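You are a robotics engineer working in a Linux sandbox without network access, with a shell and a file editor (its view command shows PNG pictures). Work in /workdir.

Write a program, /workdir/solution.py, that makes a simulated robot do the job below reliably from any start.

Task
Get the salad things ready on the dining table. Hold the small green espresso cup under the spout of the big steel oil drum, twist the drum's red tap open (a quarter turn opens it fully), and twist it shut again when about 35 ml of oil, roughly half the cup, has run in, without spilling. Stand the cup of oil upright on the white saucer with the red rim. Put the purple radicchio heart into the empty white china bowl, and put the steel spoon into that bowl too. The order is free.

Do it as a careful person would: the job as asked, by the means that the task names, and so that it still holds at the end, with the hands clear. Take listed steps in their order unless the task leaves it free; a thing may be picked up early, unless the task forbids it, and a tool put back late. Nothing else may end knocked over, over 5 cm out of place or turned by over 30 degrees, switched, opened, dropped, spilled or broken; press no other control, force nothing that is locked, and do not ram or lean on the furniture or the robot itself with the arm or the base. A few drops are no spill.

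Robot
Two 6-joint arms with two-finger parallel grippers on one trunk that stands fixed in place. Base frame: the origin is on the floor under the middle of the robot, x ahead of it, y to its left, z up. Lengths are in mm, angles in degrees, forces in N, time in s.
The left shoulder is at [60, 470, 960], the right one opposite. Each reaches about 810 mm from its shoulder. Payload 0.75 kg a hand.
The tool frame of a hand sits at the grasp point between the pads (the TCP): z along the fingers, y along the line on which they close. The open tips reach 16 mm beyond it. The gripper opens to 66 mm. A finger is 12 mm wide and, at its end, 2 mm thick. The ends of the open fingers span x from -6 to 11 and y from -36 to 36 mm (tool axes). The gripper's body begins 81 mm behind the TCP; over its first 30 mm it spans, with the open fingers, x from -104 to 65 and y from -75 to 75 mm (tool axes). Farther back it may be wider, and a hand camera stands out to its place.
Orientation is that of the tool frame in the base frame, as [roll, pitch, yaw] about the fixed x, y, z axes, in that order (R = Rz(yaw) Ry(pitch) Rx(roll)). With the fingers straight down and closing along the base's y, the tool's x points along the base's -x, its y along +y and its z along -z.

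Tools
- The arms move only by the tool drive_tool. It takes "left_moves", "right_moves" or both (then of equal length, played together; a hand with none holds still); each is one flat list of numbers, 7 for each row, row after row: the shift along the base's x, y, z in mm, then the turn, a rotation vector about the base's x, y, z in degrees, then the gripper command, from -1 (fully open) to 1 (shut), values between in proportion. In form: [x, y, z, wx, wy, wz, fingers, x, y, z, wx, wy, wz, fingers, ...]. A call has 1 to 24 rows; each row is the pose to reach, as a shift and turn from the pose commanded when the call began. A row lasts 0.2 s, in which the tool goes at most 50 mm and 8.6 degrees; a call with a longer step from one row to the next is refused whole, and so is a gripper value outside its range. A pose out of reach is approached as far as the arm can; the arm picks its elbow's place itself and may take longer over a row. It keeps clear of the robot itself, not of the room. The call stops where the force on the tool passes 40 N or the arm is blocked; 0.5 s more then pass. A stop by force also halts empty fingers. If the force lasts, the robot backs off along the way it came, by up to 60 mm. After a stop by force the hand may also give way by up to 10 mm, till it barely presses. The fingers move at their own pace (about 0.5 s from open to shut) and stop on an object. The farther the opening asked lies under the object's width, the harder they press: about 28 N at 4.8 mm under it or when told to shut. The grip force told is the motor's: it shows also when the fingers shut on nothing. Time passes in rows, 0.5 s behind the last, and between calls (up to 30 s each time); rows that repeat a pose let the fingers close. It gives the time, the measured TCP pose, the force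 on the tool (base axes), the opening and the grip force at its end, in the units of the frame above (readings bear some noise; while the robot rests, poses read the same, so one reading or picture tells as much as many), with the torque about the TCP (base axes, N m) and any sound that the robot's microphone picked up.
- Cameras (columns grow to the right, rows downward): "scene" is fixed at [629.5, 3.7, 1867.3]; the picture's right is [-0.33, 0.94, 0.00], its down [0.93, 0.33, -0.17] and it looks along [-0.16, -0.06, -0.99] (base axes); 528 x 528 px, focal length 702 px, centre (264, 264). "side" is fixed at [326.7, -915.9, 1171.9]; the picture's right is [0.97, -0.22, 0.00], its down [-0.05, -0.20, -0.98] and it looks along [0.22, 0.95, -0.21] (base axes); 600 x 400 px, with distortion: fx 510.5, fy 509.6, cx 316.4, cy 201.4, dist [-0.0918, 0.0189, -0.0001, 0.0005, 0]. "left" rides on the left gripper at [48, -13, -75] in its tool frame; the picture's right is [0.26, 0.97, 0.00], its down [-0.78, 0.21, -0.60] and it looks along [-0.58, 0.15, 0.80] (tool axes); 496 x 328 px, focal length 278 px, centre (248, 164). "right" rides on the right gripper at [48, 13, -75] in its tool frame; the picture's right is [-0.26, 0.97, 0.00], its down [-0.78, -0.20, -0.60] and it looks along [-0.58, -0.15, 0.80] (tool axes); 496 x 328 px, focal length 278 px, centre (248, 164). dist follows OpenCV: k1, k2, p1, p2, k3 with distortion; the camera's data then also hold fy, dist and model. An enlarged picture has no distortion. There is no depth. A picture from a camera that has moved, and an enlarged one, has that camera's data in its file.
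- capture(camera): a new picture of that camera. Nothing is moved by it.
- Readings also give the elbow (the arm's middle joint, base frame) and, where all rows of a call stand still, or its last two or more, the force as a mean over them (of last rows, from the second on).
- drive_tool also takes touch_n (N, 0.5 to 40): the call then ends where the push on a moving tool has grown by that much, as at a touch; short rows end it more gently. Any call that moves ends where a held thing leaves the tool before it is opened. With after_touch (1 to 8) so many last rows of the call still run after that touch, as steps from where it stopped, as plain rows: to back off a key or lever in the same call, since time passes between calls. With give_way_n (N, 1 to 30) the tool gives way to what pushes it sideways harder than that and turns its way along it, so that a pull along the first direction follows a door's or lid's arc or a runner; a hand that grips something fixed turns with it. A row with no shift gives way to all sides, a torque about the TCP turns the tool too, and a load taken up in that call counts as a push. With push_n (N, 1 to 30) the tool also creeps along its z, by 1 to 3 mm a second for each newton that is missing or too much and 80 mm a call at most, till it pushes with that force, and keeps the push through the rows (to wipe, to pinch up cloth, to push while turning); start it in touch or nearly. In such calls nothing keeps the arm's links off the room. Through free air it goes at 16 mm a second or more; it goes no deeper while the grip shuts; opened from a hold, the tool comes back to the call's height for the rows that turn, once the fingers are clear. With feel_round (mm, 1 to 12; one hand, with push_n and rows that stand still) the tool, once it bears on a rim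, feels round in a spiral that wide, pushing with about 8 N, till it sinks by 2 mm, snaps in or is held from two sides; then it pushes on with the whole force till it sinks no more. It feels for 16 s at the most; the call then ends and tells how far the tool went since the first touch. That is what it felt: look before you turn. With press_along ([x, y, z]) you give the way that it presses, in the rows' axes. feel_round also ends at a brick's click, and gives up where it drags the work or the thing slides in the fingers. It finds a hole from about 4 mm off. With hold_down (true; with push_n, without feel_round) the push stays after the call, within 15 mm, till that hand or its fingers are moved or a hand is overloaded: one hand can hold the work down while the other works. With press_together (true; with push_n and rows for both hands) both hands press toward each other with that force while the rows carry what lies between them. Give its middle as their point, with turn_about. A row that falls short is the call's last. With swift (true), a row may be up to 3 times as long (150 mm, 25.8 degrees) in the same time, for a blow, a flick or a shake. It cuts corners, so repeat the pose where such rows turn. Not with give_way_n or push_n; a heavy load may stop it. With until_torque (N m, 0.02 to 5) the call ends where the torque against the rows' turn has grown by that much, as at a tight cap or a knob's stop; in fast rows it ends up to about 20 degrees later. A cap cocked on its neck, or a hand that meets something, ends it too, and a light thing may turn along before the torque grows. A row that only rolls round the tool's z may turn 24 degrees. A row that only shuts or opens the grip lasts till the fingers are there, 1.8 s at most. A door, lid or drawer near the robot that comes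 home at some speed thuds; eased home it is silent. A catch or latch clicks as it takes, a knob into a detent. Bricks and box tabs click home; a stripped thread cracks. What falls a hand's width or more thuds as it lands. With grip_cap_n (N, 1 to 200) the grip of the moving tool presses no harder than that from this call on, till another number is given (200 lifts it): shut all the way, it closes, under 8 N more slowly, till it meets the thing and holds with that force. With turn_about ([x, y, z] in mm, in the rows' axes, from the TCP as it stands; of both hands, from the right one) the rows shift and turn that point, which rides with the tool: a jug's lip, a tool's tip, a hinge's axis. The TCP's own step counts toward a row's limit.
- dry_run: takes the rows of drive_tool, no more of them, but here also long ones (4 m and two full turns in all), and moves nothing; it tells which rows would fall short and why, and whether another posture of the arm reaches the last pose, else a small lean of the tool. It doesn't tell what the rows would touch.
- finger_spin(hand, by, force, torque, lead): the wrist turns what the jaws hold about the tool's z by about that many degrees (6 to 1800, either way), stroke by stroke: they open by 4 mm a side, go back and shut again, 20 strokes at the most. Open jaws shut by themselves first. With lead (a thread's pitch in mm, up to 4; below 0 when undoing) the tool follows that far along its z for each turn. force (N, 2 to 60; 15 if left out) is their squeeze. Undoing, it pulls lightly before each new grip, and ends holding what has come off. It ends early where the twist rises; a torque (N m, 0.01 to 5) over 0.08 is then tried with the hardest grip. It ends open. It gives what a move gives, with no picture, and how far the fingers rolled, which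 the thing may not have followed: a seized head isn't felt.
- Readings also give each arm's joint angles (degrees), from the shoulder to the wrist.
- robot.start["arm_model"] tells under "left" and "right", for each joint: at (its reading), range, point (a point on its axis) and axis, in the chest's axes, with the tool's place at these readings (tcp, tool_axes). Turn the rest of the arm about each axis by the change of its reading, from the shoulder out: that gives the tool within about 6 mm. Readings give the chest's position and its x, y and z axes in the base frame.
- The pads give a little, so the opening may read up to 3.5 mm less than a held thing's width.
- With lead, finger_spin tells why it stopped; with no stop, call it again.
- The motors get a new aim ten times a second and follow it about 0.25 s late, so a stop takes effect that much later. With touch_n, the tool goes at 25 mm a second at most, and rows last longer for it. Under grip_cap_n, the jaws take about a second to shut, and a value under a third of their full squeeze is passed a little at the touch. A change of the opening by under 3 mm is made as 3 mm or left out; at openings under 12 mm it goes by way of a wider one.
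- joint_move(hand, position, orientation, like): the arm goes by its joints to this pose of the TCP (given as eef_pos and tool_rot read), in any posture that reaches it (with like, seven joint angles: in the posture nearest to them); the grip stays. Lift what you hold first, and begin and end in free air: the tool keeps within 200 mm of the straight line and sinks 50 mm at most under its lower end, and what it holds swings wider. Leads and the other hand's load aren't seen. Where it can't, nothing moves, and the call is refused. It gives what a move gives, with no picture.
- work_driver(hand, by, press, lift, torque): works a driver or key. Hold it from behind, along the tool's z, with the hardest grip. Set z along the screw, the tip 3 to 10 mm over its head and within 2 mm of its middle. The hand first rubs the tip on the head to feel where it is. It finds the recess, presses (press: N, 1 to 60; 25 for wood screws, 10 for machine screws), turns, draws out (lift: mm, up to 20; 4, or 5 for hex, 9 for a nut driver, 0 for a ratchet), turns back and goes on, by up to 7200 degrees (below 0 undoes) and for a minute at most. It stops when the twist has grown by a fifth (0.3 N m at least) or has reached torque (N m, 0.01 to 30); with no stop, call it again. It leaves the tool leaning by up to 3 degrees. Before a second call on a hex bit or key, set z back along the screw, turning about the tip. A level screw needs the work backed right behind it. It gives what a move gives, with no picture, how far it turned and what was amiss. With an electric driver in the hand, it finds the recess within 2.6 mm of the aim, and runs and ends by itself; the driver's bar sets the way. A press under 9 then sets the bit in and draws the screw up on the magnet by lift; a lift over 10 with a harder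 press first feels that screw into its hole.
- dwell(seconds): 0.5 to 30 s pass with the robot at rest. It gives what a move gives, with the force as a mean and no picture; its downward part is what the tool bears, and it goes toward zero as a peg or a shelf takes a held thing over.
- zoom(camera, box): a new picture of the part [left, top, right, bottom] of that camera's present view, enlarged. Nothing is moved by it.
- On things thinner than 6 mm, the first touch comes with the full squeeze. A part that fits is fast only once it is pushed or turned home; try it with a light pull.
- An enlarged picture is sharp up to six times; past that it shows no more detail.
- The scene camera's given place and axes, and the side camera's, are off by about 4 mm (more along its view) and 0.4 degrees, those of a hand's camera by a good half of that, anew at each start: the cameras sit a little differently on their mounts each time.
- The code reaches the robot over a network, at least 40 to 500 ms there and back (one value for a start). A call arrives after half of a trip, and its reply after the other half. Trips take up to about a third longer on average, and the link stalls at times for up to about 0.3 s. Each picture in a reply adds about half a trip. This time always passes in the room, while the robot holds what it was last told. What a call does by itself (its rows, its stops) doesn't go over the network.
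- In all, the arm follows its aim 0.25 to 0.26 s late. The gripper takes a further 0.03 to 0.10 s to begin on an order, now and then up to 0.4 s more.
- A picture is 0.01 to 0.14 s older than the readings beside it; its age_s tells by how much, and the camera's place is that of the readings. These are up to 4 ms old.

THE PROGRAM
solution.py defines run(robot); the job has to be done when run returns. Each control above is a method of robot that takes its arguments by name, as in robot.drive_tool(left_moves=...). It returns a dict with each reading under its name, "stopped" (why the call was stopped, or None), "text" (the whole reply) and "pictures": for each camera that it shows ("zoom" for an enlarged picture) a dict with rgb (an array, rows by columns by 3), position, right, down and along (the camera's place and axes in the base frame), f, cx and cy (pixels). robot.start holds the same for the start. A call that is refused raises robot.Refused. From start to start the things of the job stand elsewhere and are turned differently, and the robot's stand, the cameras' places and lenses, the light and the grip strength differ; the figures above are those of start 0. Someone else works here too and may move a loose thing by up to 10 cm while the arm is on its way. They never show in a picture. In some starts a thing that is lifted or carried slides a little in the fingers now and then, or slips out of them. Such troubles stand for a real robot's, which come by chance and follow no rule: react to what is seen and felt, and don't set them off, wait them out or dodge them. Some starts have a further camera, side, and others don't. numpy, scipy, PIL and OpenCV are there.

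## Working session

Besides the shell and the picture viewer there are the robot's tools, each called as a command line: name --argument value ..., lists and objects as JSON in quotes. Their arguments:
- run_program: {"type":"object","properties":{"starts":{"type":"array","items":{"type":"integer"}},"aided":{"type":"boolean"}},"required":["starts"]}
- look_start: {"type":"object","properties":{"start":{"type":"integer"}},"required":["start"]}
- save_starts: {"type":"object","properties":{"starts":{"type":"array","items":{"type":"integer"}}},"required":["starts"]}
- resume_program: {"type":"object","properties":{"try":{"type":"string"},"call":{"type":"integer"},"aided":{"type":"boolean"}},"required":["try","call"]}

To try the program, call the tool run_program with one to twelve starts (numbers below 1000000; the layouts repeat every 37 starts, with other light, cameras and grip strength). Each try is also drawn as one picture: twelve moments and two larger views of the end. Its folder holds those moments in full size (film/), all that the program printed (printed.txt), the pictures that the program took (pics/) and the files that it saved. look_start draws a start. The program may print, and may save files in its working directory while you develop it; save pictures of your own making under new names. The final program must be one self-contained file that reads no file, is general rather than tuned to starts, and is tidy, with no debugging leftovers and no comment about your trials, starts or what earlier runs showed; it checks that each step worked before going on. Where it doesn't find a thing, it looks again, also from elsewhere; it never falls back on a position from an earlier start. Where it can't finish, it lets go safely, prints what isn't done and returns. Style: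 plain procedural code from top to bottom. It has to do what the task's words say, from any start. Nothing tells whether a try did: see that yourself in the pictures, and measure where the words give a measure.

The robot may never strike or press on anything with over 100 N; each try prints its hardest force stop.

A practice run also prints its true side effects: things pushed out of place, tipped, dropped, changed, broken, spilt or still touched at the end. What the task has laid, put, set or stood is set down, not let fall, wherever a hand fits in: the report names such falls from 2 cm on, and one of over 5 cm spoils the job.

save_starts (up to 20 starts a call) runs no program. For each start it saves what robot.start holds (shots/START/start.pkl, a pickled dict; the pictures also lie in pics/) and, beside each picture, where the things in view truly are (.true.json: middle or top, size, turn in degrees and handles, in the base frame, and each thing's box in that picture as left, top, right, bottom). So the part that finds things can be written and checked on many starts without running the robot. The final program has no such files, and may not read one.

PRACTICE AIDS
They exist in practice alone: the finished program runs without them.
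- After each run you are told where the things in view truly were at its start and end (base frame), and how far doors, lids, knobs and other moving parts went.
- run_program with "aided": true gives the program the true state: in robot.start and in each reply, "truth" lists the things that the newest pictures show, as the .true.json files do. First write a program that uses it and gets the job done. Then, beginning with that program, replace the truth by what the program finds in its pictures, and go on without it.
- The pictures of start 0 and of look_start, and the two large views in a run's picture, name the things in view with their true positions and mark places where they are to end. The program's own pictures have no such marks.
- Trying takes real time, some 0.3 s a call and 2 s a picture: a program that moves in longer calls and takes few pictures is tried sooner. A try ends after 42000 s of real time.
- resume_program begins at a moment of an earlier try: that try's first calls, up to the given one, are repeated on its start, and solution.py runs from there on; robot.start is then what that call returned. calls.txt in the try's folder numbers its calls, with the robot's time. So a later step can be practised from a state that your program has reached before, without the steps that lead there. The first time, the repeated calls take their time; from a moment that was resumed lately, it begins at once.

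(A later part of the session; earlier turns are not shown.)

View /tmp/m.png

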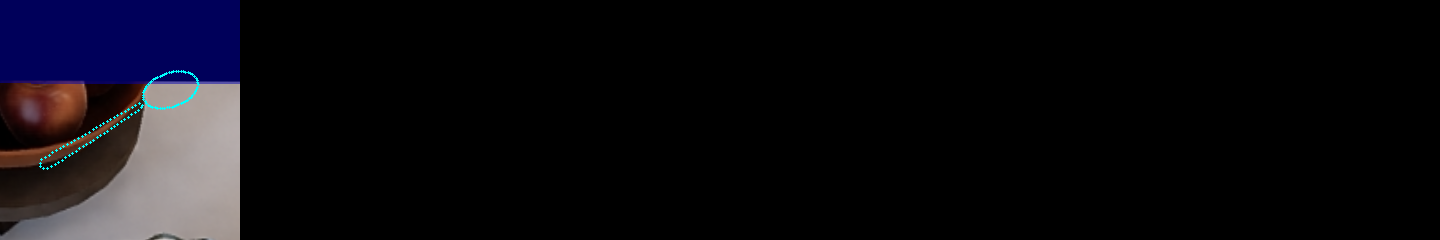

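```bash
cd /workdir && ls && wc -l src/*.py wrap.py && cat mk.sh tr1.py
```

```text
core.py
dev.py
e8.py
g1.py
geo.py
lay.py
m1.py
mk.sh
mont.py
o2.py
old
pics
runs
shots
solution.py
src
start0
summ.py
t3.py
t5.py
t6.py
t7.py
tn.py
tp.py
tp2.py
tr1.py
tv.py
vis.py
wrap.py
  245 src/a_motion.py
  241 src/b_vision.py
  107 src/c_plan.py
  219 src/d_handle.py
  229 src/e_oil.py
   18 src/f_run.py
   70 wrap.py
 1129 total
#!/bin/sh
# mk.sh [trial.py]  -> solution.py with the development wrapper
cat src/*.py wrap.py $1 > solution.py && python -c "import solution"
def trial(robot):
    survey(robot)
    put_in_bowl(robot,'spoon')
    put_in_bowl(robot,'radicchio')
```

```bash
cd /workdir && cat src/a_motion.py
```

```text
"""Put the radicchio and the spoon into the bowl, fill the cup at the oil tap and stand it on the saucer.

Lengths are in mm and angles in degrees. A thing's pose is [x, y, z, yaw, tilt about x, tilt about y].
"""
import cv2
import numpy as np
from scipy.optimize import differential_evolution, least_squares
from scipy.signal import fftconvolve
from scipy.spatial.transform import Rotation

UP = np.array([0.0, 0.0, 1.0])
TABLE = 790.0
SHOULDER = {"left": np.array([60.0, 470.0, 960.0]), "right": np.array([60.0, -470.0, 960.0])}
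MIRROR = {"left": -1.0, "right": 1.0}
UPPER_ARM, FOREARM, WRIST, ELBOW_KINK = 305.85, 300.0, 199.7, 11.23
DEAD_BAND = np.array([0.11, 1.15, 0.0, 0.3, 0.2, 0.14, 0.2])
USUAL_SAG = np.array([0.0, 1.5, 0.0, 0.42, 0.0, 0.1, 0.0])
PARKED = np.array([10.0, -30.0, 0.0, 125.0, 0.0, 50.0, 0.0])
WIDE = 66.0

arms = {}
things = {}


class Unfinished(Exception):
    """A step that could not be done."""


# Geometry

def unit(v):
    v = np.asarray(v, float)
    return v / np.maximum(np.linalg.norm(v, axis=-1, keepdims=True), 1e-9)


def length(v):
    return np.linalg.norm(v, axis=-1)


def dot(a, b):
    return np.sum(a * b, axis=-1)


def turn(rotation_vector):
    return Rotation.from_rotvec(rotation_vector, degrees=True).as_matrix()


def turn_of(matrix):
    return Rotation.from_matrix(matrix).as_rotvec(degrees=True)


def euler(order, *angles):
    angles = np.stack(np.broadcast_arrays(*angles), -1).astype(float)
    matrices = Rotation.from_euler(order, angles.reshape(-1, len(order)), degrees=True).as_matrix()
    return matrices.reshape(angles.shape[:-1] + (3, 3))


def level(heading):
    h = np.radians(heading)
    return np.stack([np.cos(h), np.sin(h), np.zeros_like(h)], -1)


def heading_of(v):
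    return np.degrees(np.arctan2(v[..., 1], v[..., 0]))


def wrap(angle):
    return (angle + 180.0) % 360.0 - 180.0


def grid(*values):
    return np.stack(np.meshgrid(*values, indexing="ij"), -1).reshape(-1, len(values)).astype(float)


def ring(radius, z, count=36):
    return radius * level(np.arange(count) * 360.0 / count) + z * UP


def axes_of(x):
    return turn([x[4], x[5], 0]) @ turn([0, 0, x[3]])


def placed(points, x):
    return np.asarray(points, float) @ axes_of(x).T + x[:3]


def local(points, x):
    return (points - x[:3]) @ axes_of(x)


def upright(point, yaw=0.0):
    return np.r_[point, yaw, 0.0, 0.0]


def spread(points, origin, axes):
    return origin[..., None, :] + points @ np.swapaxes(axes, -1, -2)


def tool_axes(heading, dip, roll=0.0):
    """Tool frames whose fingers point along a heading and dip below level; at roll 0 the camera is underneath."""
    return euler("ZYZ", heading, 90.0 + np.asarray(dip), roll)


# Arms

def arm_pose(hand, q):
    q = np.moveaxis(q, -1, 0)
    side = MIRROR[hand]
    upper, fore = (euler("ZY", side * q[0], q[1] + bend) for bend in (ELBOW_KINK, q[3]))
    axes = fore @ euler("ZYZ", side * q[4], q[5], side * q[6])
    return SHOULDER[hand] + UPPER_ARM * upper[..., 2] + FOREARM * fore[..., 2] + WRIST * axes[..., 2], axes


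def arm_joints(hand, tcp, axes, like=None):
    """Joint angles for tool poses, the wrist near that of like; a pose too far away leaves the elbow straight."""
    side = MIRROR[hand]
    fingers = axes[..., 2]
    for _ in range(1 if like is None else 3):
        wrist = tcp - WRIST * fingers - SHOULDER[hand]
        span = np.clip(length(wrist), 100.0, UPPER_ARM + FOREARM - 0.01)
        rise = np.arccos((UPPER_ARM ** 2 + span ** 2 - FOREARM ** 2) / (2 * UPPER_ARM * span))
        bend = np.degrees(rise + np.arcsin(np.clip(UPPER_ARM * np.sin(rise) / FOREARM, -1, 1)))
        lean = np.degrees(np.arctan2(length(wrist[..., :2]), wrist[..., 2]) - rise)
        fore = euler("ZY", heading_of(wrist), lean + bend)
        inner = np.swapaxes(fore, -1, -2) @ axes
        before, steady = (0.0, 0.0) if like is None else (side * like[4], 0.003)
        off = (inner[..., 0, 2] + 1j * inner[..., 1, 2]) * np.exp(-1j * np.radians(before))
        twist = before + np.angle(off ** 2 + steady, deg=True) / 2
        inner = np.swapaxes(euler("ZY", twist, 0.0), -1, -2) @ inner
        pitch = np.degrees(np.arctan2(inner[..., 0, 2], inner[..., 2, 2]))
        roll = np.degrees(np.arctan2(inner[..., 1, 0], inner[..., 1, 1]))
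        fingers = (fore @ euler("ZY", twist, pitch))[..., 2]
    if like is None:
        flip = np.abs(twist) + np.abs(roll) > 180
        twist, pitch, roll = wrap(twist + 180 * flip), np.where(flip, -pitch, pitch), wrap(roll + 180 * flip)
    else:
        roll = side * like[6] + wrap(roll - side * like[6])
    return np.stack([side * heading_of(wrist), lean - ELBOW_KINK, 0 * lean, bend + ELBOW_KINK,
                     side * twist, pitch, side * roll], -1)


def joint_room(q):
    """Degrees left before the nearest joint limit; the elbow's is where the arm is nearly straight."""
    q = np.moveaxis(q, -1, 0)
    return np.min([69.5 - q[1], (q[3] - 18) / 2, (170 - np.abs(q[4])) / 3, (100 - np.abs(q[5])) / 3,
                   (170 - np.abs(q[6])) / 3], 0)


def take_readings(reply):
    for hand, arm in arms.items():
        arm["tcp"] = np.array(reply[hand + "_eef_pos"], float)
        arm["axes"] = Rotation.from_euler("xyz", reply[hand + "_tool_rot"], degrees=True).as_matrix()
        arm["joints"] = arm_joints(hand, arm["tcp"], arm["axes"], reply[hand + "_joint angles"])
        arm["gap"] = reply[hand + "_finger_gap"]


def pose(hand):
    return arms[hand]["tcp"], arms[hand]["axes"]


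def drive(robot, hand, aims, widths=None, **options):
    """Command joint angles and finger openings, one set a row, in as few calls as may be; false when stopped."""
    arm = arms[hand]
    widths = np.broadcast_to(arm["width"] if widths is None else widths, len(aims))
    steps = []
    for before, aim, width in zip([arm["aim"], *aims], aims, widths):
        (a, from_axes), (b, to_axes) = arm_pose(hand, before), arm_pose(hand, aim)
        parts = int(max(length(b - a) / 46, length(turn_of(to_axes @ from_axes.T)) / 7)) + 1
        steps += [(before + (aim - before) * (k + 1) / parts, width) for k in range(parts)]
    while steps:
        tcp, axes = arm_pose(hand, arm["aim"])
        rows = []
        while steps and len(rows) < 24 and (not rows or length(rows[-1][3:6]) < 70):
            arm["aim"], arm["width"] = steps.pop(0)
            row_tcp, row_axes = arm_pose(hand, arm["aim"])
            rows.append(np.r_[row_tcp - tcp, turn_of(row_axes @ axes.T), np.clip(1 - 2 * arm["width"] / WIDE, -1, 1)])
        reply = robot.drive_tool(**{hand + "_moves": np.ravel(rows).tolist()}, **options)
        take_readings(reply)
        if reply["stopped"]:
            arm["aim"] = arm["joints"] - arm["sag"]
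            return False
    if np.abs(arm["aim"] - arm["joints"]).max() > 45:
        arm["aim"] = arm_joints(hand, *arm_pose(hand, arm["aim"]), arm["joints"])
    return True


def follow(robot, hand, path, widths=None, free=True):
    """Go through joint angles, leading each joint by its friction and its sag; the sag is learnt in free air."""
    arm = arms[hand]
    first = last = arm["joints"]
    lead = np.clip(arm["aim"] + arm["sag"] - first, -DEAD_BAND, DEAD_BAND)
    aims = []
    for q in path:
        lead = np.clip(lead + 25 * (q - last), -DEAD_BAND, DEAD_BAND)
        aims.append(q + lead - arm["sag"])
        last = q
    if not drive(robot, hand, aims, widths):
        return False
    if free:
        behind = arm["aim"] - arm["joints"]
        sliding = (np.abs(lead) == DEAD_BAND) & ((arm["joints"] - first) * np.sign(lead) > 0.1)
        lead = np.where(sliding, lead, np.clip(behind + arm["sag"], -DEAD_BAND, DEAD_BAND))
        arm["sag"] = arm["sag"] + 0.6 * np.clip(lead - behind - arm["sag"], -1, 1) * [1, 1, 0, 1, 0, 1, 0]
    return True


def eased(count):
    t = np.arange(1, count + 2)[:, None].clip(max=count) / count
    return t * t * (3 - 2 * t)


def joints_along(hand, poses):
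    path = [arms[hand]["joints"]]
    for tcp, axes in poses:
        path.append(arm_joints(hand, tcp, axes, path[-1]))
    return np.array(path[1:])


def line(hand, tcp, axes, step, bulge=0.0):
    """Joint angles along a straight or bulging line to a tool pose, at most step mm apart."""
    start, start_axes = pose(hand)
    swing = turn_of(axes @ start_axes.T)
    shares = eased(int(1.5 * max(length(tcp - start) / step, length(swing) / min(6.0, step / 2.5))) + 2)
    return joints_along(hand, [(start + t * (tcp - start) + np.sin(np.pi * t) * bulge, turn(t * swing) @ start_axes)
                               for t in shares])


def move(robot, hand, tcp, axes=None, step=25.0, width=None, free=True):
    """Move in a straight line, the fingers keeping pace if a new opening is given; false when stopped."""
    arm = arms[hand]
    path = line(hand, tcp, arm["axes"] if axes is None else axes, step)
    widths = None if width is None else arm["width"] + eased(len(path) - 1)[:, 0] * (width - arm["width"])
    return follow(robot, hand, path, widths, free)


def set_fingers(robot, hand, width, rows=4, **options):
    drive(robot, hand, [arms[hand]["aim"]] * rows, width, **options)
    return arms[hand]["gap"]


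def swing_to(robot, hand, q):
    tcp, axes = arm_pose(hand, q)
    orientation = Rotation.from_matrix(axes).as_euler("xyz", degrees=True)
    take_readings(robot.joint_move(hand=hand, position=tcp.tolist(), orientation=orientation.tolist(), like=q.tolist()))
    arms[hand].update(aim=q, sag=USUAL_SAG)
```

```bash
cd /workdir && cat src/b_vision.py
```

```text
# Seeing

def solid_of(profile):
    return np.vstack([ring(radius, z) for radius, z in profile])


def rounded_box(xs, half_width, half_height):
    return np.vstack([grid((xs[0] + a, xs[1] - a), (b - half_width, half_width - b), (c - half_height, half_height - c))
                      for a, b, c in 1.5 * (1 - np.eye(3))])


CUP_BODY = solid_of([(16.5, -26), (24.3, -10.4), (26.2, 7), (27.4, 24.5), (26.3, 26)])
CUP_MOUTH = ring(24.8, 25.3)
RADICCHIO_RADII = np.array([37.0, 29.5, 27.0])
RADICCHIO = solid_of([(np.cos(a), np.sin(a)) for a in np.linspace(-1.5, 1.5, 13)]) * RADICCHIO_RADII
SPOON_HEAD = ring(1, 0) * [31.5, 19.5, 0] + [63, 0, 5]
SPOON_HANDLE = np.array([[x, side * half, z] for side in (-1, 1)
                         for x, half, z in ((-94, 2, -7), (-88, 6, -6), (-26, 4.5, -1), (26, 2.7, 6))])
LEVER = rounded_box((-6, 53), 6, 6)
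DRUM = np.vstack([grid((-330, -60), (-135, 135), (-114, -64)), ring(131, 250) - [193, 0, 0]])

# For each thing: the height of its origin, the shade that sets it off, the yaws to try, the share of its outline
# that must be seen, how far its yaw and tilt may be fitted, and its convex parts. A part's sign says whether it has
# more or less of that shade than what is around it.
MODELS = {
    "lever": dict(z=TABLE + 114, shade="red", yaws=range(140, 310, 6), sure=0.8, loose=(10, 1), parts=[(LEVER, 1)]),
    "bowl": dict(z=TABLE + 74, shade="light", yaws=[0], sure=0.6, loose=(0.1, 3), slack=2.0,
                 parts=[(ring(95, 0), 1), (ring(100, 0), -1)]),
    "saucer": dict(z=TABLE + 13, shade="red", yaws=[0], sure=0.6, loose=(0.1, 3),
                   parts=[(ring(55.5, 0), 1), (ring(51, 0), -1)]),
    "radicchio": dict(z=TABLE + 26, shade="purple", yaws=range(0, 180, 20), sure=0.7, loose=(1, 0.1), slack=2.0,
                      parts=[(RADICCHIO, 1)]),
    "cup": dict(z=TABLE + 26, shade="green", yaws=[0], sure=0.6, loose=(0.1, 4), parts=[(CUP_BODY, 1), (CUP_MOUTH, -1)]),
    "spoon": dict(z=TABLE + 9, shade="any", yaws=range(0, 360, 3), sure=0.72, loose=(10, 2),
                  parts=[(SPOON_HEAD, 1), (SPOON_HANDLE, 1)]),
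}


def project(picture, points):
    d = points - picture["position"]
    depth = np.maximum(d @ picture["along"], 1.0)
    return (picture["cx"] + 1j * picture["cy"]) + picture["f"] * (d @ picture["right"] + 1j * (d @ picture["down"])) / depth


def sample(image, pixels):
    """An image's values at pixels, which are given as column + 1j * row."""
    at = np.atleast_2d(pixels - 0.5 - 0.5j).astype(np.complex64)
    return cv2.remap(image.astype(np.float32), at.real, at.imag, cv2.INTER_LINEAR).reshape(pixels.shape + image.shape[2:])


def hull_of(pixels):
    return cv2.convexHull(np.c_[pixels.real, pixels.imag].astype(np.float32), returnPoints=False)[:, 0]


def behind(picture, points, margin=0.0):
    """The pixels that a convex body covers; the margin is an angle in radians."""
    pixels = project(picture, points)
    corners = pixels[hull_of(pixels)]
    free = np.ones(picture["rgb"].shape[:2], np.uint8)
    cv2.fillConvexPoly(free, np.clip(np.c_[corners.real, corners.imag], -9999, 9999).astype(np.int32), 0)
    return cv2.distanceTransform(free, cv2.DIST_L2, 3) <= margin * picture["f"]


def facing(picture, centre, radius, grain, along=None):
    """The picture redrawn around a point, at grain mm a pixel, looking at that point or along a given direction."""
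    along = unit(centre - picture["position"]) if along is None else along
    right = unit(picture["right"] - along * (picture["right"] @ along))
    size = int(2 * radius / grain)
    view = dict(position=picture["position"], along=along, right=right, down=np.cross(along, right),
                f=(centre - picture["position"]) @ along / grain, cx=0.0, cy=0.0)
    middle = size * (0.5 + 0.5j) - project(view, centre)
    view.update(cx=middle.real, cy=middle.imag)
    rows, columns = np.mgrid[:size, :size] + 0.5
    rays = along * view["f"] + (columns - view["cx"])[..., None] * right + (rows - view["cy"])[..., None] * view["down"]
    source = project(picture, picture["position"] + rays)
    blur = max(0.5 * picture["f"] / view["f"], 0.4)
    view["rgb"] = sample(cv2.GaussianBlur(picture["rgb"].astype(np.float32), (0, 0), blur), source)
    view["seen"] = cv2.erode(sample(picture["seen"], source), np.ones((5, 5))) > 0.99
    return view


def redness(rgb):
    """Well above zero for red, well below for green, near zero for wood, cloth, china and steel."""
    return (rgb @ [1.0, -2.0, 1.0]) / (rgb.sum(-1) + 30.0)


def purpleness(rgb):
    return np.clip(np.minimum(rgb @ [1.0, -1.0, 0.0], rgb @ [0.5, -2.5, 2.0]) / (rgb.sum(-1) + 60.0), 0.0, 0.07) * 12


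def edges(view, shade, blur):
    """Edge strength, up to 1, and direction as complex numbers; for any shade the direction is doubled."""
    rgb = view["rgb"]
    layers = {"red": 6 * redness(rgb), "green": 9 * np.clip(-redness(rgb), -0.02, 0.25), "purple": purpleness(rgb),
              "light": 2 * np.log(rgb.mean(-1) + 20), "any": np.log(rgb + 20)}[shade]
    down, right = np.gradient(np.atleast_3d(cv2.GaussianBlur(layers, (0, 0), blur)), axis=(0, 1))
    slope = (right + 1j * down) * blur / 0.12
    slope = (slope ** 2).sum(-1) if shade == "any" else slope[..., 0] * np.abs(slope[..., 0])
    return view["seen"] * slope / (np.abs(slope) + 1)


def contour(view, model, x, count=60):
    """Points of the model's outline in its own frame, with their normals in the picture and the edges they expect."""
    points, normals, signs = [], [], []
    for part, sign in model["parts"]:
        corners = part[hull_of(project(view, placed(part, x)))]
        corners = np.vstack([corners, corners[:1]])
        sides = np.diff(project(view, placed(corners, x)))
        run = np.r_[0, np.cumsum(np.abs(sides))]
        at = (np.arange(count) + 0.5) * run[-1] / count
        points.append(np.stack([np.interp(at, run, column) for column in corners.T], -1))
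        normals.append(np.exp(1j * np.angle(-1j * sides))[np.searchsorted(run, at) - 1])
        signs.append(np.full(count, -sign))
    normals = np.concatenate(normals)
    return np.vstack(points), normals, normals ** 2 if model["shade"] == "any" else normals * np.concatenate(signs)


def size_of(model):
    return max(length(part).max() for part, _ in model["parts"])


def search(picture, model, guesses, reach, grain, along=None):
    """Slide the outline of each guessed pose across the picture by up to reach; the pose that fits best."""
    view = facing(picture, guesses[0][:3], reach + size_of(model) + 10, grain, along)
    field = edges(view, model["shade"], 1.0).astype(np.complex64)
    half = int(1.2 * size_of(model) / grain) + 2
    rows, columns = np.indices(field.shape)
    best = (-1.0, guesses[0])
    for x in guesses:
        points, _, expected = contour(view, model, x)
        origin = project(view, x[:3])
        offsets = project(view, placed(points, x)) - origin
        kernel = np.zeros((2 * half + 1,) * 2, np.complex64)
        np.add.at(kernel, tuple(half - np.round([offsets.imag, offsets.real]).astype(int).clip(-half, half)), expected.conj())
        shifts = (columns + 1j * rows + 0.5 + 0.5j - origin) * ((x[:3] - view["position"]) @ view["along"]) / view["f"]
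        scores = np.where(np.abs(shifts) <= reach, fftconvolve(field, kernel, "same").real / len(points), -1)
        shift = shifts.flat[scores.argmax()]
        if scores.max() > best[0]:
            best = (scores.max(), np.r_[x[:3] + shift.real * view["right"] + shift.imag * view["down"], x[3:]])
    return best[1]


def fit(picture, model, x, guess, doubt, grain=0.5):
    """Draw the outline onto the nearest edges; gives the pose and the share of the outline that edges confirm."""
    view = facing(picture, x[:3], size_of(model) + 15, grain)
    field = edges(view, model["shade"], 1.4)
    slack = model.get("slack", 1.0)
    for reach in (4.0, 2.5, 1.5, 1.2):
        points, normals, expected = contour(view, model, x)
        offsets = np.arange(-reach * slack, reach * slack + 0.01, 0.1) / grain
        pixels = project(view, placed(points, x))[:, None] + offsets * normals[:, None]
        found = sample(np.dstack([field.real, field.imag]), pixels) @ [1, 1j]
        strength = (found * expected.conj()[:, None]).real
        weights = np.maximum(strength / (1.001 - np.abs(found)), 0) ** 3 + 1e-9
        targets = (pixels * weights).sum(1) / weights.sum(1)
        clear = strength.max(1) > 0.25

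        def residuals(trial):
            off = ((project(view, placed(points, trial)) - targets) / normals).real * grain / (0.3 * reach * slack)
            return np.r_[clear * np.sign(off) * np.sqrt(np.log1p(off ** 2)), (trial - guess) / doubt]

        x = least_squares(residuals, x, x_scale=doubt, max_nfev=12).x
    seen = sample(view["seen"], project(view, placed(points, x))) > 0.5
    return x, clear.sum() / max(seen.sum(), 0.45 * len(seen))


def find_on_table(picture, name, centre, reach, grain):
    """A thing standing on the table, in a picture from above."""
    model = MODELS[name]
    guesses = [upright([*centre[:2], model["z"]], yaw) for yaw in model["yaws"]]
    x = search(picture, model, guesses, reach, grain, -UP)
    return fit(picture, model, x, x, [5, 5, 0.1, 10, 0.1, 0.1])


def find_near(picture, name, guess, reach=35.0, turns=None):
    """A thing that a hand camera sees near where it is expected."""
    model = MODELS[name]
    yaw, tilt = model["loose"]
    turns = turns or range(-3 * int(yaw / 3), int(yaw) + 1, 3)
    sight = unit(guess[:3] - picture["position"])
    guesses = [guess + np.r_[sight * reach * depth / 5, by, 0, 0] for depth in (0, -1, 1, -2, 2, -3, 3) for by in turns]
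    x = search(picture, model, guesses, reach, 1.2)
    return fit(picture, model, x, np.r_[x[:4], guess[4:]], [10, 10, 10, yaw, tilt, tilt])


def handle_yaw(picture, cup):
    yaws = np.arange(0.0, 360.0, 3.0)
    points = np.stack([cup[:3] + radius * level(yaws) + z * UP for radius, z in ((38, 18), (42, 16), (46, 12))])
    view = facing(picture, cup[:3], 60.0, 0.7)
    return yaws[sample(redness(view["rgb"]), project(view, points)).sum(0).argmin()]


def look(robot, camera, centre=None, radius=None, whole=None):
    """A new picture, or an enlarged one of a ball of space in a whole picture; what the hands cover is unseen."""
    if centre is None:
        picture = robot.capture(camera=camera)["pictures"][camera]
    else:
        whole = whole or robot.start["pictures"][camera]
        rows, columns = whole["rgb"].shape[:2]
        half = min(whole["f"] * radius / ((centre - whole["position"]) @ whole["along"]), rows / 2, columns / 2)
        middle = project(whole, centre)
        middle = np.clip([middle.real, middle.imag], half, [columns - half, rows - half])
        picture = robot.zoom(camera=camera, box=np.r_[middle - half, middle + half].astype(int).tolist())["pictures"]["zoom"]
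    picture = {key: np.asarray(picture[key]) for key in ("rgb", "position", "right", "down", "along", "f", "cx", "cy")}
    if camera == "scene":
        covers = [behind(picture, spread(part, *pose(hand)), 0.006) for hand in arms for part in hand_parts(arms[hand]["gap"])]
    else:
        covers = [behind(picture, spread(part, *pose(camera)), 0.03) for part in hand_parts(arms[camera]["gap"])[:2]]
    picture["seen"] = ~np.any(covers, 0)
    return picture


def table_space():
    """Corners of the space over the table in front of the drum; until the tap is found, of all the arms can reach."""
    if "lever" in things:
        return placed(grid((-70, 310), (-250, 480), (-114, -60)), things["lever"])
    return grid((250, 900), (-350, 350), (TABLE, TABLE + 120))


def search_table(picture, name):
    """Places of a thing in a picture of the table, the likeliest first, each with its quality."""
    taken = [placed(DRUM if other == "lever" else MODELS[other]["parts"][0][0], things[other]) for other in things]
    seen = picture["seen"] & behind(picture, table_space())
    for _ in range(3):
        seen &= ~np.any([behind(picture, points, 0.005) for points in taken], 0)
        x, quality = find_on_table(dict(picture, seen=seen), name, table_space().mean(0), 400.0, 1.6)
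        taken = [placed(MODELS[name]["parts"][0][0], x)]
        yield x, quality


def seen_from_above(robot, name, guess):
    """Note where a thing stands if the scene camera shows it near a guess."""
    size = size_of(MODELS[name])
    picture = look(robot, "scene", guess[:3], 1.7 * size + 10)
    x, quality = find_on_table(picture, name, guess, 0.7 * size, 1.0)
    if quality < MODELS[name]["sure"]:
        return False
    things[name] = upright(x[:3], handle_yaw(picture, x) if name == "cup" else x[3])
    return True
```

```bash
cd /workdir && cat src/c_plan.py src/d_handle.py
```

```text
# Planning

ROOMY = 20.0

# The hand behind its fingers, as ranges of x, y and z in the tool frame: rails, cameras and wrist.
HAND_BODY = [((-35, 32), (-74, 74), (-96, -88)), ((-22, 22), (-74, 74), (-88, -66)), ((44, 65), (-25, 25), (-94, -72)),
             ((-107, -57), (-23, 23), (-135, -95)), ((-30, 28), (-35, 35), (-220, -96))]

# Obstacles, as ranges of x, y and z and a corner radius in each thing's own frame. The tap's frame also holds
# what stands around it: pipe, spout, drum, block, fruit bowl and two chair backs.
BLOCKS = {
    "cup": [((-28, 28), (-28, 28), (-26, 26), 28), ((20, 50), (-5, 5), (-16, 21), 4)],
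    "saucer": [((-58, 58), (-58, 58), (-13, 2), 58)],
    "radicchio": [((-35, 35), (-28, 28), (-26, 24), 28)],
    "spoon": [((-94, 31), (-6, 6), (-9, 6), 5), ((31, 95), (-20, 20), (-9, 8), 19)],
    "bowl": [((-101, 101), (-101, 101), (-74, 4), 101)],
    "lever": [((-65, 53), (-8, 8), (-14, 6), 0), ((-65, 12), (-9, 9), (-32, -14), 0), ((-7, 7), (-7, 7), (-52, -32), 7),
              ((-325, -61), (-132, 132), (-114, 326), 132), ((-330, -58), (-136, 136), (-114, -63), 0),
              ((-325, 25), (180, 530), (-114, 106), 175), ((-380, 38), (-320, -262), (-900, -12), 0),
              ((322, 385), (190, 600), (-900, -30), 0)],
}
BOWL_WALL = [(0, -67), (40, -67), (62, -52), (72, -34), (80, -7), (100, 3)]


def hand_parts(width):
    """The hand as blocks of eight corners in the tool frame, the two fingers first."""
    tip, middle, root = (grid(xs, np.add(ys, width / 2), [z]) for xs, ys, z in
                         (((-7, 8), (0, 3), 16), ((-29, 27), (7, 24), -45), ((-22, 22), (7, 25), -66)))
    fingers = [np.vstack(ends) * [1, side, 1] for ends in ((tip, middle), (middle, root)) for side in (1, -1)]
    return fingers + [grid(*ranges) for ranges in HAND_BODY]


def hand_points(width):
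    points = []
    for corners in hand_parts(width):
        block = corners.reshape(2, 2, 2, 3)
        for _ in range(3):
            block = np.moveaxis(np.linspace(*block, int(length(block[1] - block[0]).max() / 22) + 2), 0, 2)
        points.append(block.reshape(-1, 3))
    return np.vstack(points)


def corner_distance(a, b):
    return np.sqrt(np.maximum(a, 0) ** 2 + np.maximum(b, 0) ** 2) + np.minimum(np.maximum(a, b), 0)


def distances_to(name, points):
    """Signed distances from points to each block of a thing."""
    p = np.moveaxis(local(points, things[name]), -1, 0).astype(np.float32, order="C")
    distances = []
    for *ranges, radius in BLOCKS[name]:
        x, y, z = (np.abs(at - (low + high) / 2) - (high - low) / 2 for at, (low, high) in zip(p, ranges))
        distances.append(corner_distance(corner_distance(x + radius, y + radius) - radius, z))
    if name == "bowl":
        out = np.hypot(p[0], p[1])
        over = [((p[2] - z0) * (r1 - r0) - (out - r0) * (z1 - z0)) / float(np.hypot(r1 - r0, z1 - z0))
                for (r0, z0), (r1, z1) in zip(BOWL_WALL, BOWL_WALL[1:])]
        distances = [np.max([distances[0], np.min(over[:-1], 0), over[-1]], 0)]
    return distances


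def clearances(points, skip=()):
    """How near a cloud of points comes to the table and to each obstacle."""
    distances = [d for name in things if name not in skip for d in distances_to(name, points)]
    return np.array([d.min(-1) for d in [points[..., 2] - TABLE, *distances]])


def crowding(points, skip=(), room=ROOMY):
    return np.sum(np.maximum(room - clearances(points, skip), 0) ** 2, 0)


def strain(hand, tcp, axes):
    """Zero for a pose well within the arm's reach, about 300 at its limit, and more beyond it."""
    q = arm_joints(hand, tcp, axes)
    return 8 * (np.maximum(6 - joint_room(q), 0) + length(arm_pose(hand, q)[0] - tcp) / 3) ** 2


def best_of(cost, bounds):
    found = differential_evolution(lambda x: cost(*x), bounds, strategy="randtobest1bin", popsize=20, maxiter=70, tol=0.0,
                                   recombination=0.9, seed=0, polish=False, vectorized=True, updating="deferred")
    return found.x, found.fun


def way_out(axes):
    """The direction in which a hand backs away: between straight up and back along its fingers."""
    return unit(UP - axes[..., 2])


def travel(robot, hand, q, skip=()):
    """Go by the joints, leaning the arm back on the way as far as it takes to pass over things."""
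    arm = arms[hand]
    (start, start_axes), (end, end_axes) = pose(hand), arm_pose(hand, q)
    t = eased(int(max(length(end - start) / 22, np.abs(q - arm["joints"]).max() / 4)) + 4)
    points = np.vstack([hand_points(arm["gap"]), arm["load"]])
    for lean in range(0, 40, 5):
        path = arm["joints"] + t * (q - arm["joints"]) - np.sin(np.pi * t) * [0, lean, 0, 0, 0, 0, 0]
        room = clearances(spread(points, *arm_pose(hand, np.vstack([arm["joints"], path]))), skip)
        if np.all(room.min(1) > np.minimum(room[:, [0, -1]].min(1) - 3, 30)):
            break
    return follow(robot, hand, path)


def park(robot, hand):
    if np.abs(arms[hand]["joints"] - PARKED).max() > 6:
        travel(robot, hand, PARKED)


# Handling

NOTHING = np.zeros((0, 3))
LOOKOUTS = (("right", 45.0), ("right", 22.0), ("left", -48.0))
SPOON = np.vstack([SPOON_HEAD[::4] + [0, 0, 3], [[63, 0, -4]], np.linspace([26, 0, 6], [-94, 0, -7], 13)])

# The grip force, the least and the most opening of a good hold, and the shape that the hand then carries.
HOLDS = {"spoon": (20.0, 2.0, 16.0, SPOON), "radicchio": (6.0, 42.0, 64.5, RADICCHIO[::5]),
         "cup": (15.0, 46.0, 58.0, CUP_BODY[::3])}


def holding(hand):
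    return len(arms[hand]["load"]) > 0


def find(robot, name):
    """Look for a thing where it last was, then all over the table: from above, and failing that from the hands."""
    last = things.pop(name, None)
    if last is not None and seen_from_above(robot, name, last):
        return
    free = [hand for hand in arms if not holding(hand)]
    for hand in free:
        park(robot, hand)
    if any(seen_from_above(robot, name, x) for x, _ in search_table(look(robot, "scene"), name)):
        return
    for hand, heading in [lookout for lookout in LOOKOUTS if lookout[0] in free]:
        travel(robot, hand, arm_joints(hand, SHOULDER[hand] + 430 * level(heading) + 50 * UP, tool_axes(heading, 90.0)))
        picture = look(robot, hand)
        x, quality = next(search_table(picture, name))
        park(robot, hand)
        if seen_from_above(robot, name, x):
            return
        if quality > MODELS[name]["sure"]:
            things[name] = upright(x[:3], handle_yaw(picture, x) if name == "cup" else x[3])
            return
    raise Unfinished(f"the {name} was not found")


def carried(tcp, axes, before, after):
    """A tool pose moved along with a thing."""
    return placed(local(tcp, before), after), axes_of(after) @ axes_of(before).T @ axes


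def back_away(robot, hand, by):
    tcp, axes = pose(hand)
    return move(robot, hand, tcp + by * way_out(axes), free=False)


def close_in(robot, hand, name, tcp, axes, width, views):
    """Look at a thing from each view, its place in the tool frame; gives the planned grasp as the arm must read it."""
    seen = things[name]
    travel(robot, hand, arm_joints(hand, tcp - axes @ views[0] + 45 * way_out(axes), axes))
    for view, reach in zip(views, (35.0, 15.0)):
        goal, goal_axes = carried(tcp, axes, things[name], seen)
        if not move(robot, hand, goal - goal_axes @ view, goal_axes, width=width):
            return None
        seen, quality = find_near(look(robot, hand), name, seen, reach)
        if quality < 0.55:
            return None
    return carried(tcp, axes, things[name], seen)


def touch_down(robot, hand, depth):
    """Sink by up to depth until the hand, or what it holds, bears on something; then ease off."""
    tcp, axes = pose(hand)
    for sunk in np.arange(8.0, depth + 8.0, 6.0):
        moved = follow(robot, hand, line(hand, tcp - sunk * UP, axes, 3.0), free=False)
        if not moved or arms[hand]["tcp"][2] > tcp[2] - sunk + 5.5:
            follow(robot, hand, [arms[hand]["joints"]] * 2, free=False)
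            return True
    return False


def grip(robot, hand, name, tcp, axes):
    """Shut the fingers on a thing at a planned grasp; if the opening fits, it becomes the hand's load."""
    arm = arms[hand]
    force, least, most, shape = HOLDS[name]
    if not least < set_fingers(robot, hand, 0.0, 8, grip_cap_n=force) < most:
        return False
    arm.update(load=(placed(shape, things.pop(name)) - tcp) @ axes, held_gap=arm["gap"],
               bias=(arm["tcp"] - tcp, axes.T @ arm["axes"]))
    return True


def as_read(hand, tcp, axes):
    """What the arm must read to be at a true pose, going by what it read when it gripped its load."""
    shift, twist = arms[hand]["bias"]
    return tcp + shift, axes @ twist


def still_held(hand):
    return arms[hand]["gap"] > 0.55 * arms[hand]["held_gap"]


def let_go(robot, hand, width=WIDE, by=70.0):
    set_fingers(robot, hand, width)
    arms[hand]["load"] = NOTHING
    back_away(robot, hand, by)


# The spoon and the radicchio

SPOON_OPENING = 34.0
SPOON_VIEW = np.array([-65.0, 0.0, 85.0])


def radicchio_grasp():
    radicchio = things["radicchio"]

    def grasp(heading, dip, roll, short, high):
        axes = tool_axes(heading, dip, roll)
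        return radicchio[:3] - short[..., None] * axes[..., 2] + high[..., None] * UP, axes

    def cost(heading, dip, roll, short, high):
        tcp, axes = grasp(heading, dip, roll, short, high)
        width = 2 * length(axes[..., 1] @ axes_of(radicchio) * RADICCHIO_RADII)
        crowd = sum(crowding(spread(hand_points(WIDE), tcp - back * axes[..., 2], axes), ["radicchio"]) for back in (0, 50))
        return (crowd + strain("right", tcp, axes) + 25 * np.maximum(width - 59.5, 0) ** 2 + 2 * short ** 2
                + 4 * high ** 2 + 0.02 * (roll ** 2 + (dip - 60) ** 2))

    bearing = heading_of(radicchio[:3] - SHOULDER["right"])
    x, _ = best_of(cost, [(bearing - 60, bearing + 60), (22, 80), (-40, 40), (-3, 14), (0, 6)])
    return grasp(*x)


def pick_radicchio(robot):
    tcp, axes = radicchio_grasp()
    goal = close_in(robot, "right", "radicchio", tcp, axes, WIDE, [(-8, 0, 58), (-3, 0, 26)])
    return goal and move(robot, "right", *goal, step=8.0, free=False) and grip(robot, "right", "radicchio", tcp, axes)


def spoon_grasp():
    spoon = things["spoon"]

    def grasp(along, lean, sideways, flip):
        axes = euler("ZXY", spoon[3] + 180.0 * (flip > 0), sideways, 180 + lean)
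        return placed([0, 0, 4], spoon) + along[..., None] * level(spoon[3]) - 5 * axes[..., 2], axes

    def cost(along, lean, sideways, flip):
        tcp, axes = grasp(along, lean, sideways, flip)
        return (crowding(spread(hand_points(SPOON_OPENING), tcp, axes), ["spoon"]) + strain("right", tcp, axes)
                + strain("right", tcp - axes @ SPOON_VIEW, axes) + (along + 4) ** 2 + 0.1 * lean ** 2 + 0.5 * sideways ** 2
                + 0.003 * np.abs(arm_joints("right", tcp, axes)[..., 6]) ** 2)

    return grasp(*best_of(cost, [(-30, 10), (-40, 40), (-28, 28), (-1, 1)])[0])


def pick_spoon(robot):
    tcp, axes = spoon_grasp()
    goal = close_in(robot, "right", "spoon", tcp, axes, WIDE, [SPOON_VIEW])
    return (goal and move(robot, "right", goal[0] + 35 * UP, goal[1], width=SPOON_OPENING)
            and move(robot, "right", goal[0] + 8 * UP, goal[1], step=10.0, free=False)
            and touch_down(robot, "right", 30.0) and grip(robot, "right", "spoon", tcp - 2 * UP, axes))


def place_in_bowl(name, width):
    """The pose that holds the load lowest in the bowl, its heavy end first, with the hand clear of everything."""
    load, bowl = arms["right"]["load"], things["bowl"]
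    nose = load[:10].mean(0) if name == "spoon" else load.mean(0)

    def release(heading, dip, roll, x, y, z):
        axes = tool_axes(heading, dip, roll)
        return bowl[:3] + np.stack([x, y, z], -1) - axes @ nose, axes

    def cost(heading, dip, roll, x, y, z):
        tcp, axes = release(heading, dip, roll, x, y, z)
        held = spread(load, tcp, axes)
        return (crowding(spread(hand_points(width), tcp, axes)) + strain("right", tcp, axes) + 20 * crowding(held, room=2.0)
                + 10 * crowding(held + 25 * way_out(axes)[:, None], room=5.0) + 0.02 * (x ** 2 + y ** 2) + 0.002 * roll ** 2
                + 0.4 * (held[..., 2].mean(-1) - TABLE - 20) ** 2 + 6 * z)

    bearing = heading_of(bowl[:3] - SHOULDER["right"])
    return release(*best_of(cost, [(bearing - 50, bearing + 50), (15, 90), (-170, 170), (-55, 55), (-55, 55), (-65, 15)])[0])


def lower_into_bowl(robot, name, width):
    """Carry the load over the bowl, make sure that the bowl is still there, and set the load down in it."""
    if not back_away(robot, "right", 60.0):
        return
    for _ in range(3):
        bowl = things["bowl"]
        tcp, axes = as_read("right", *place_in_bowl(name, width))
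        if not (still_held("right") and travel(robot, "right", arm_joints("right", tcp + 85 * way_out(axes), axes))):
            return
        find(robot, "bowl")
        if length(things["bowl"][:3] - bowl[:3]) < 8:
            move(robot, "right", tcp, axes, step=12.0, free=False)
            return
    raise Unfinished("the bowl did not stay in one place")


def lies_in_bowl(robot, name):
    find(robot, "bowl")
    bowl, model = things["bowl"], MODELS[name]
    picture = look(robot, "scene", bowl[:3], 170.0)
    slopes, sunk = ((10, 22, 34), 24) if name == "spoon" else ((0,), 40)
    guesses = [np.r_[bowl[:3] - sunk * UP, yaw, slope * level(yaw + 90)[:2]] for yaw in model["yaws"] for slope in slopes]
    x = search(picture, model, guesses, 70.0, 1.2, -UP)
    x, quality = fit(picture, model, x, x, [5, 5, 0.1, 10, 5, 5])
    if quality < 0.6 or length(placed(model["parts"][0][0].mean(0), x)[:2] - bowl[:2]) > 70:
        return False
    things[name] = x
    return True


def put_in_bowl(robot, name):
    pick, width = (pick_spoon, SPOON_OPENING) if name == "spoon" else (pick_radicchio, WIDE)
    for _ in range(5):
        find(robot, name)
        picked = pick(robot)
        if picked:
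            lower_into_bowl(robot, name, width)
        let_go(robot, "right", width, 85.0)
        park(robot, "right")
        if picked and lies_in_bowl(robot, name):
            return
    raise Unfinished(f"the {name} could not be held")
```

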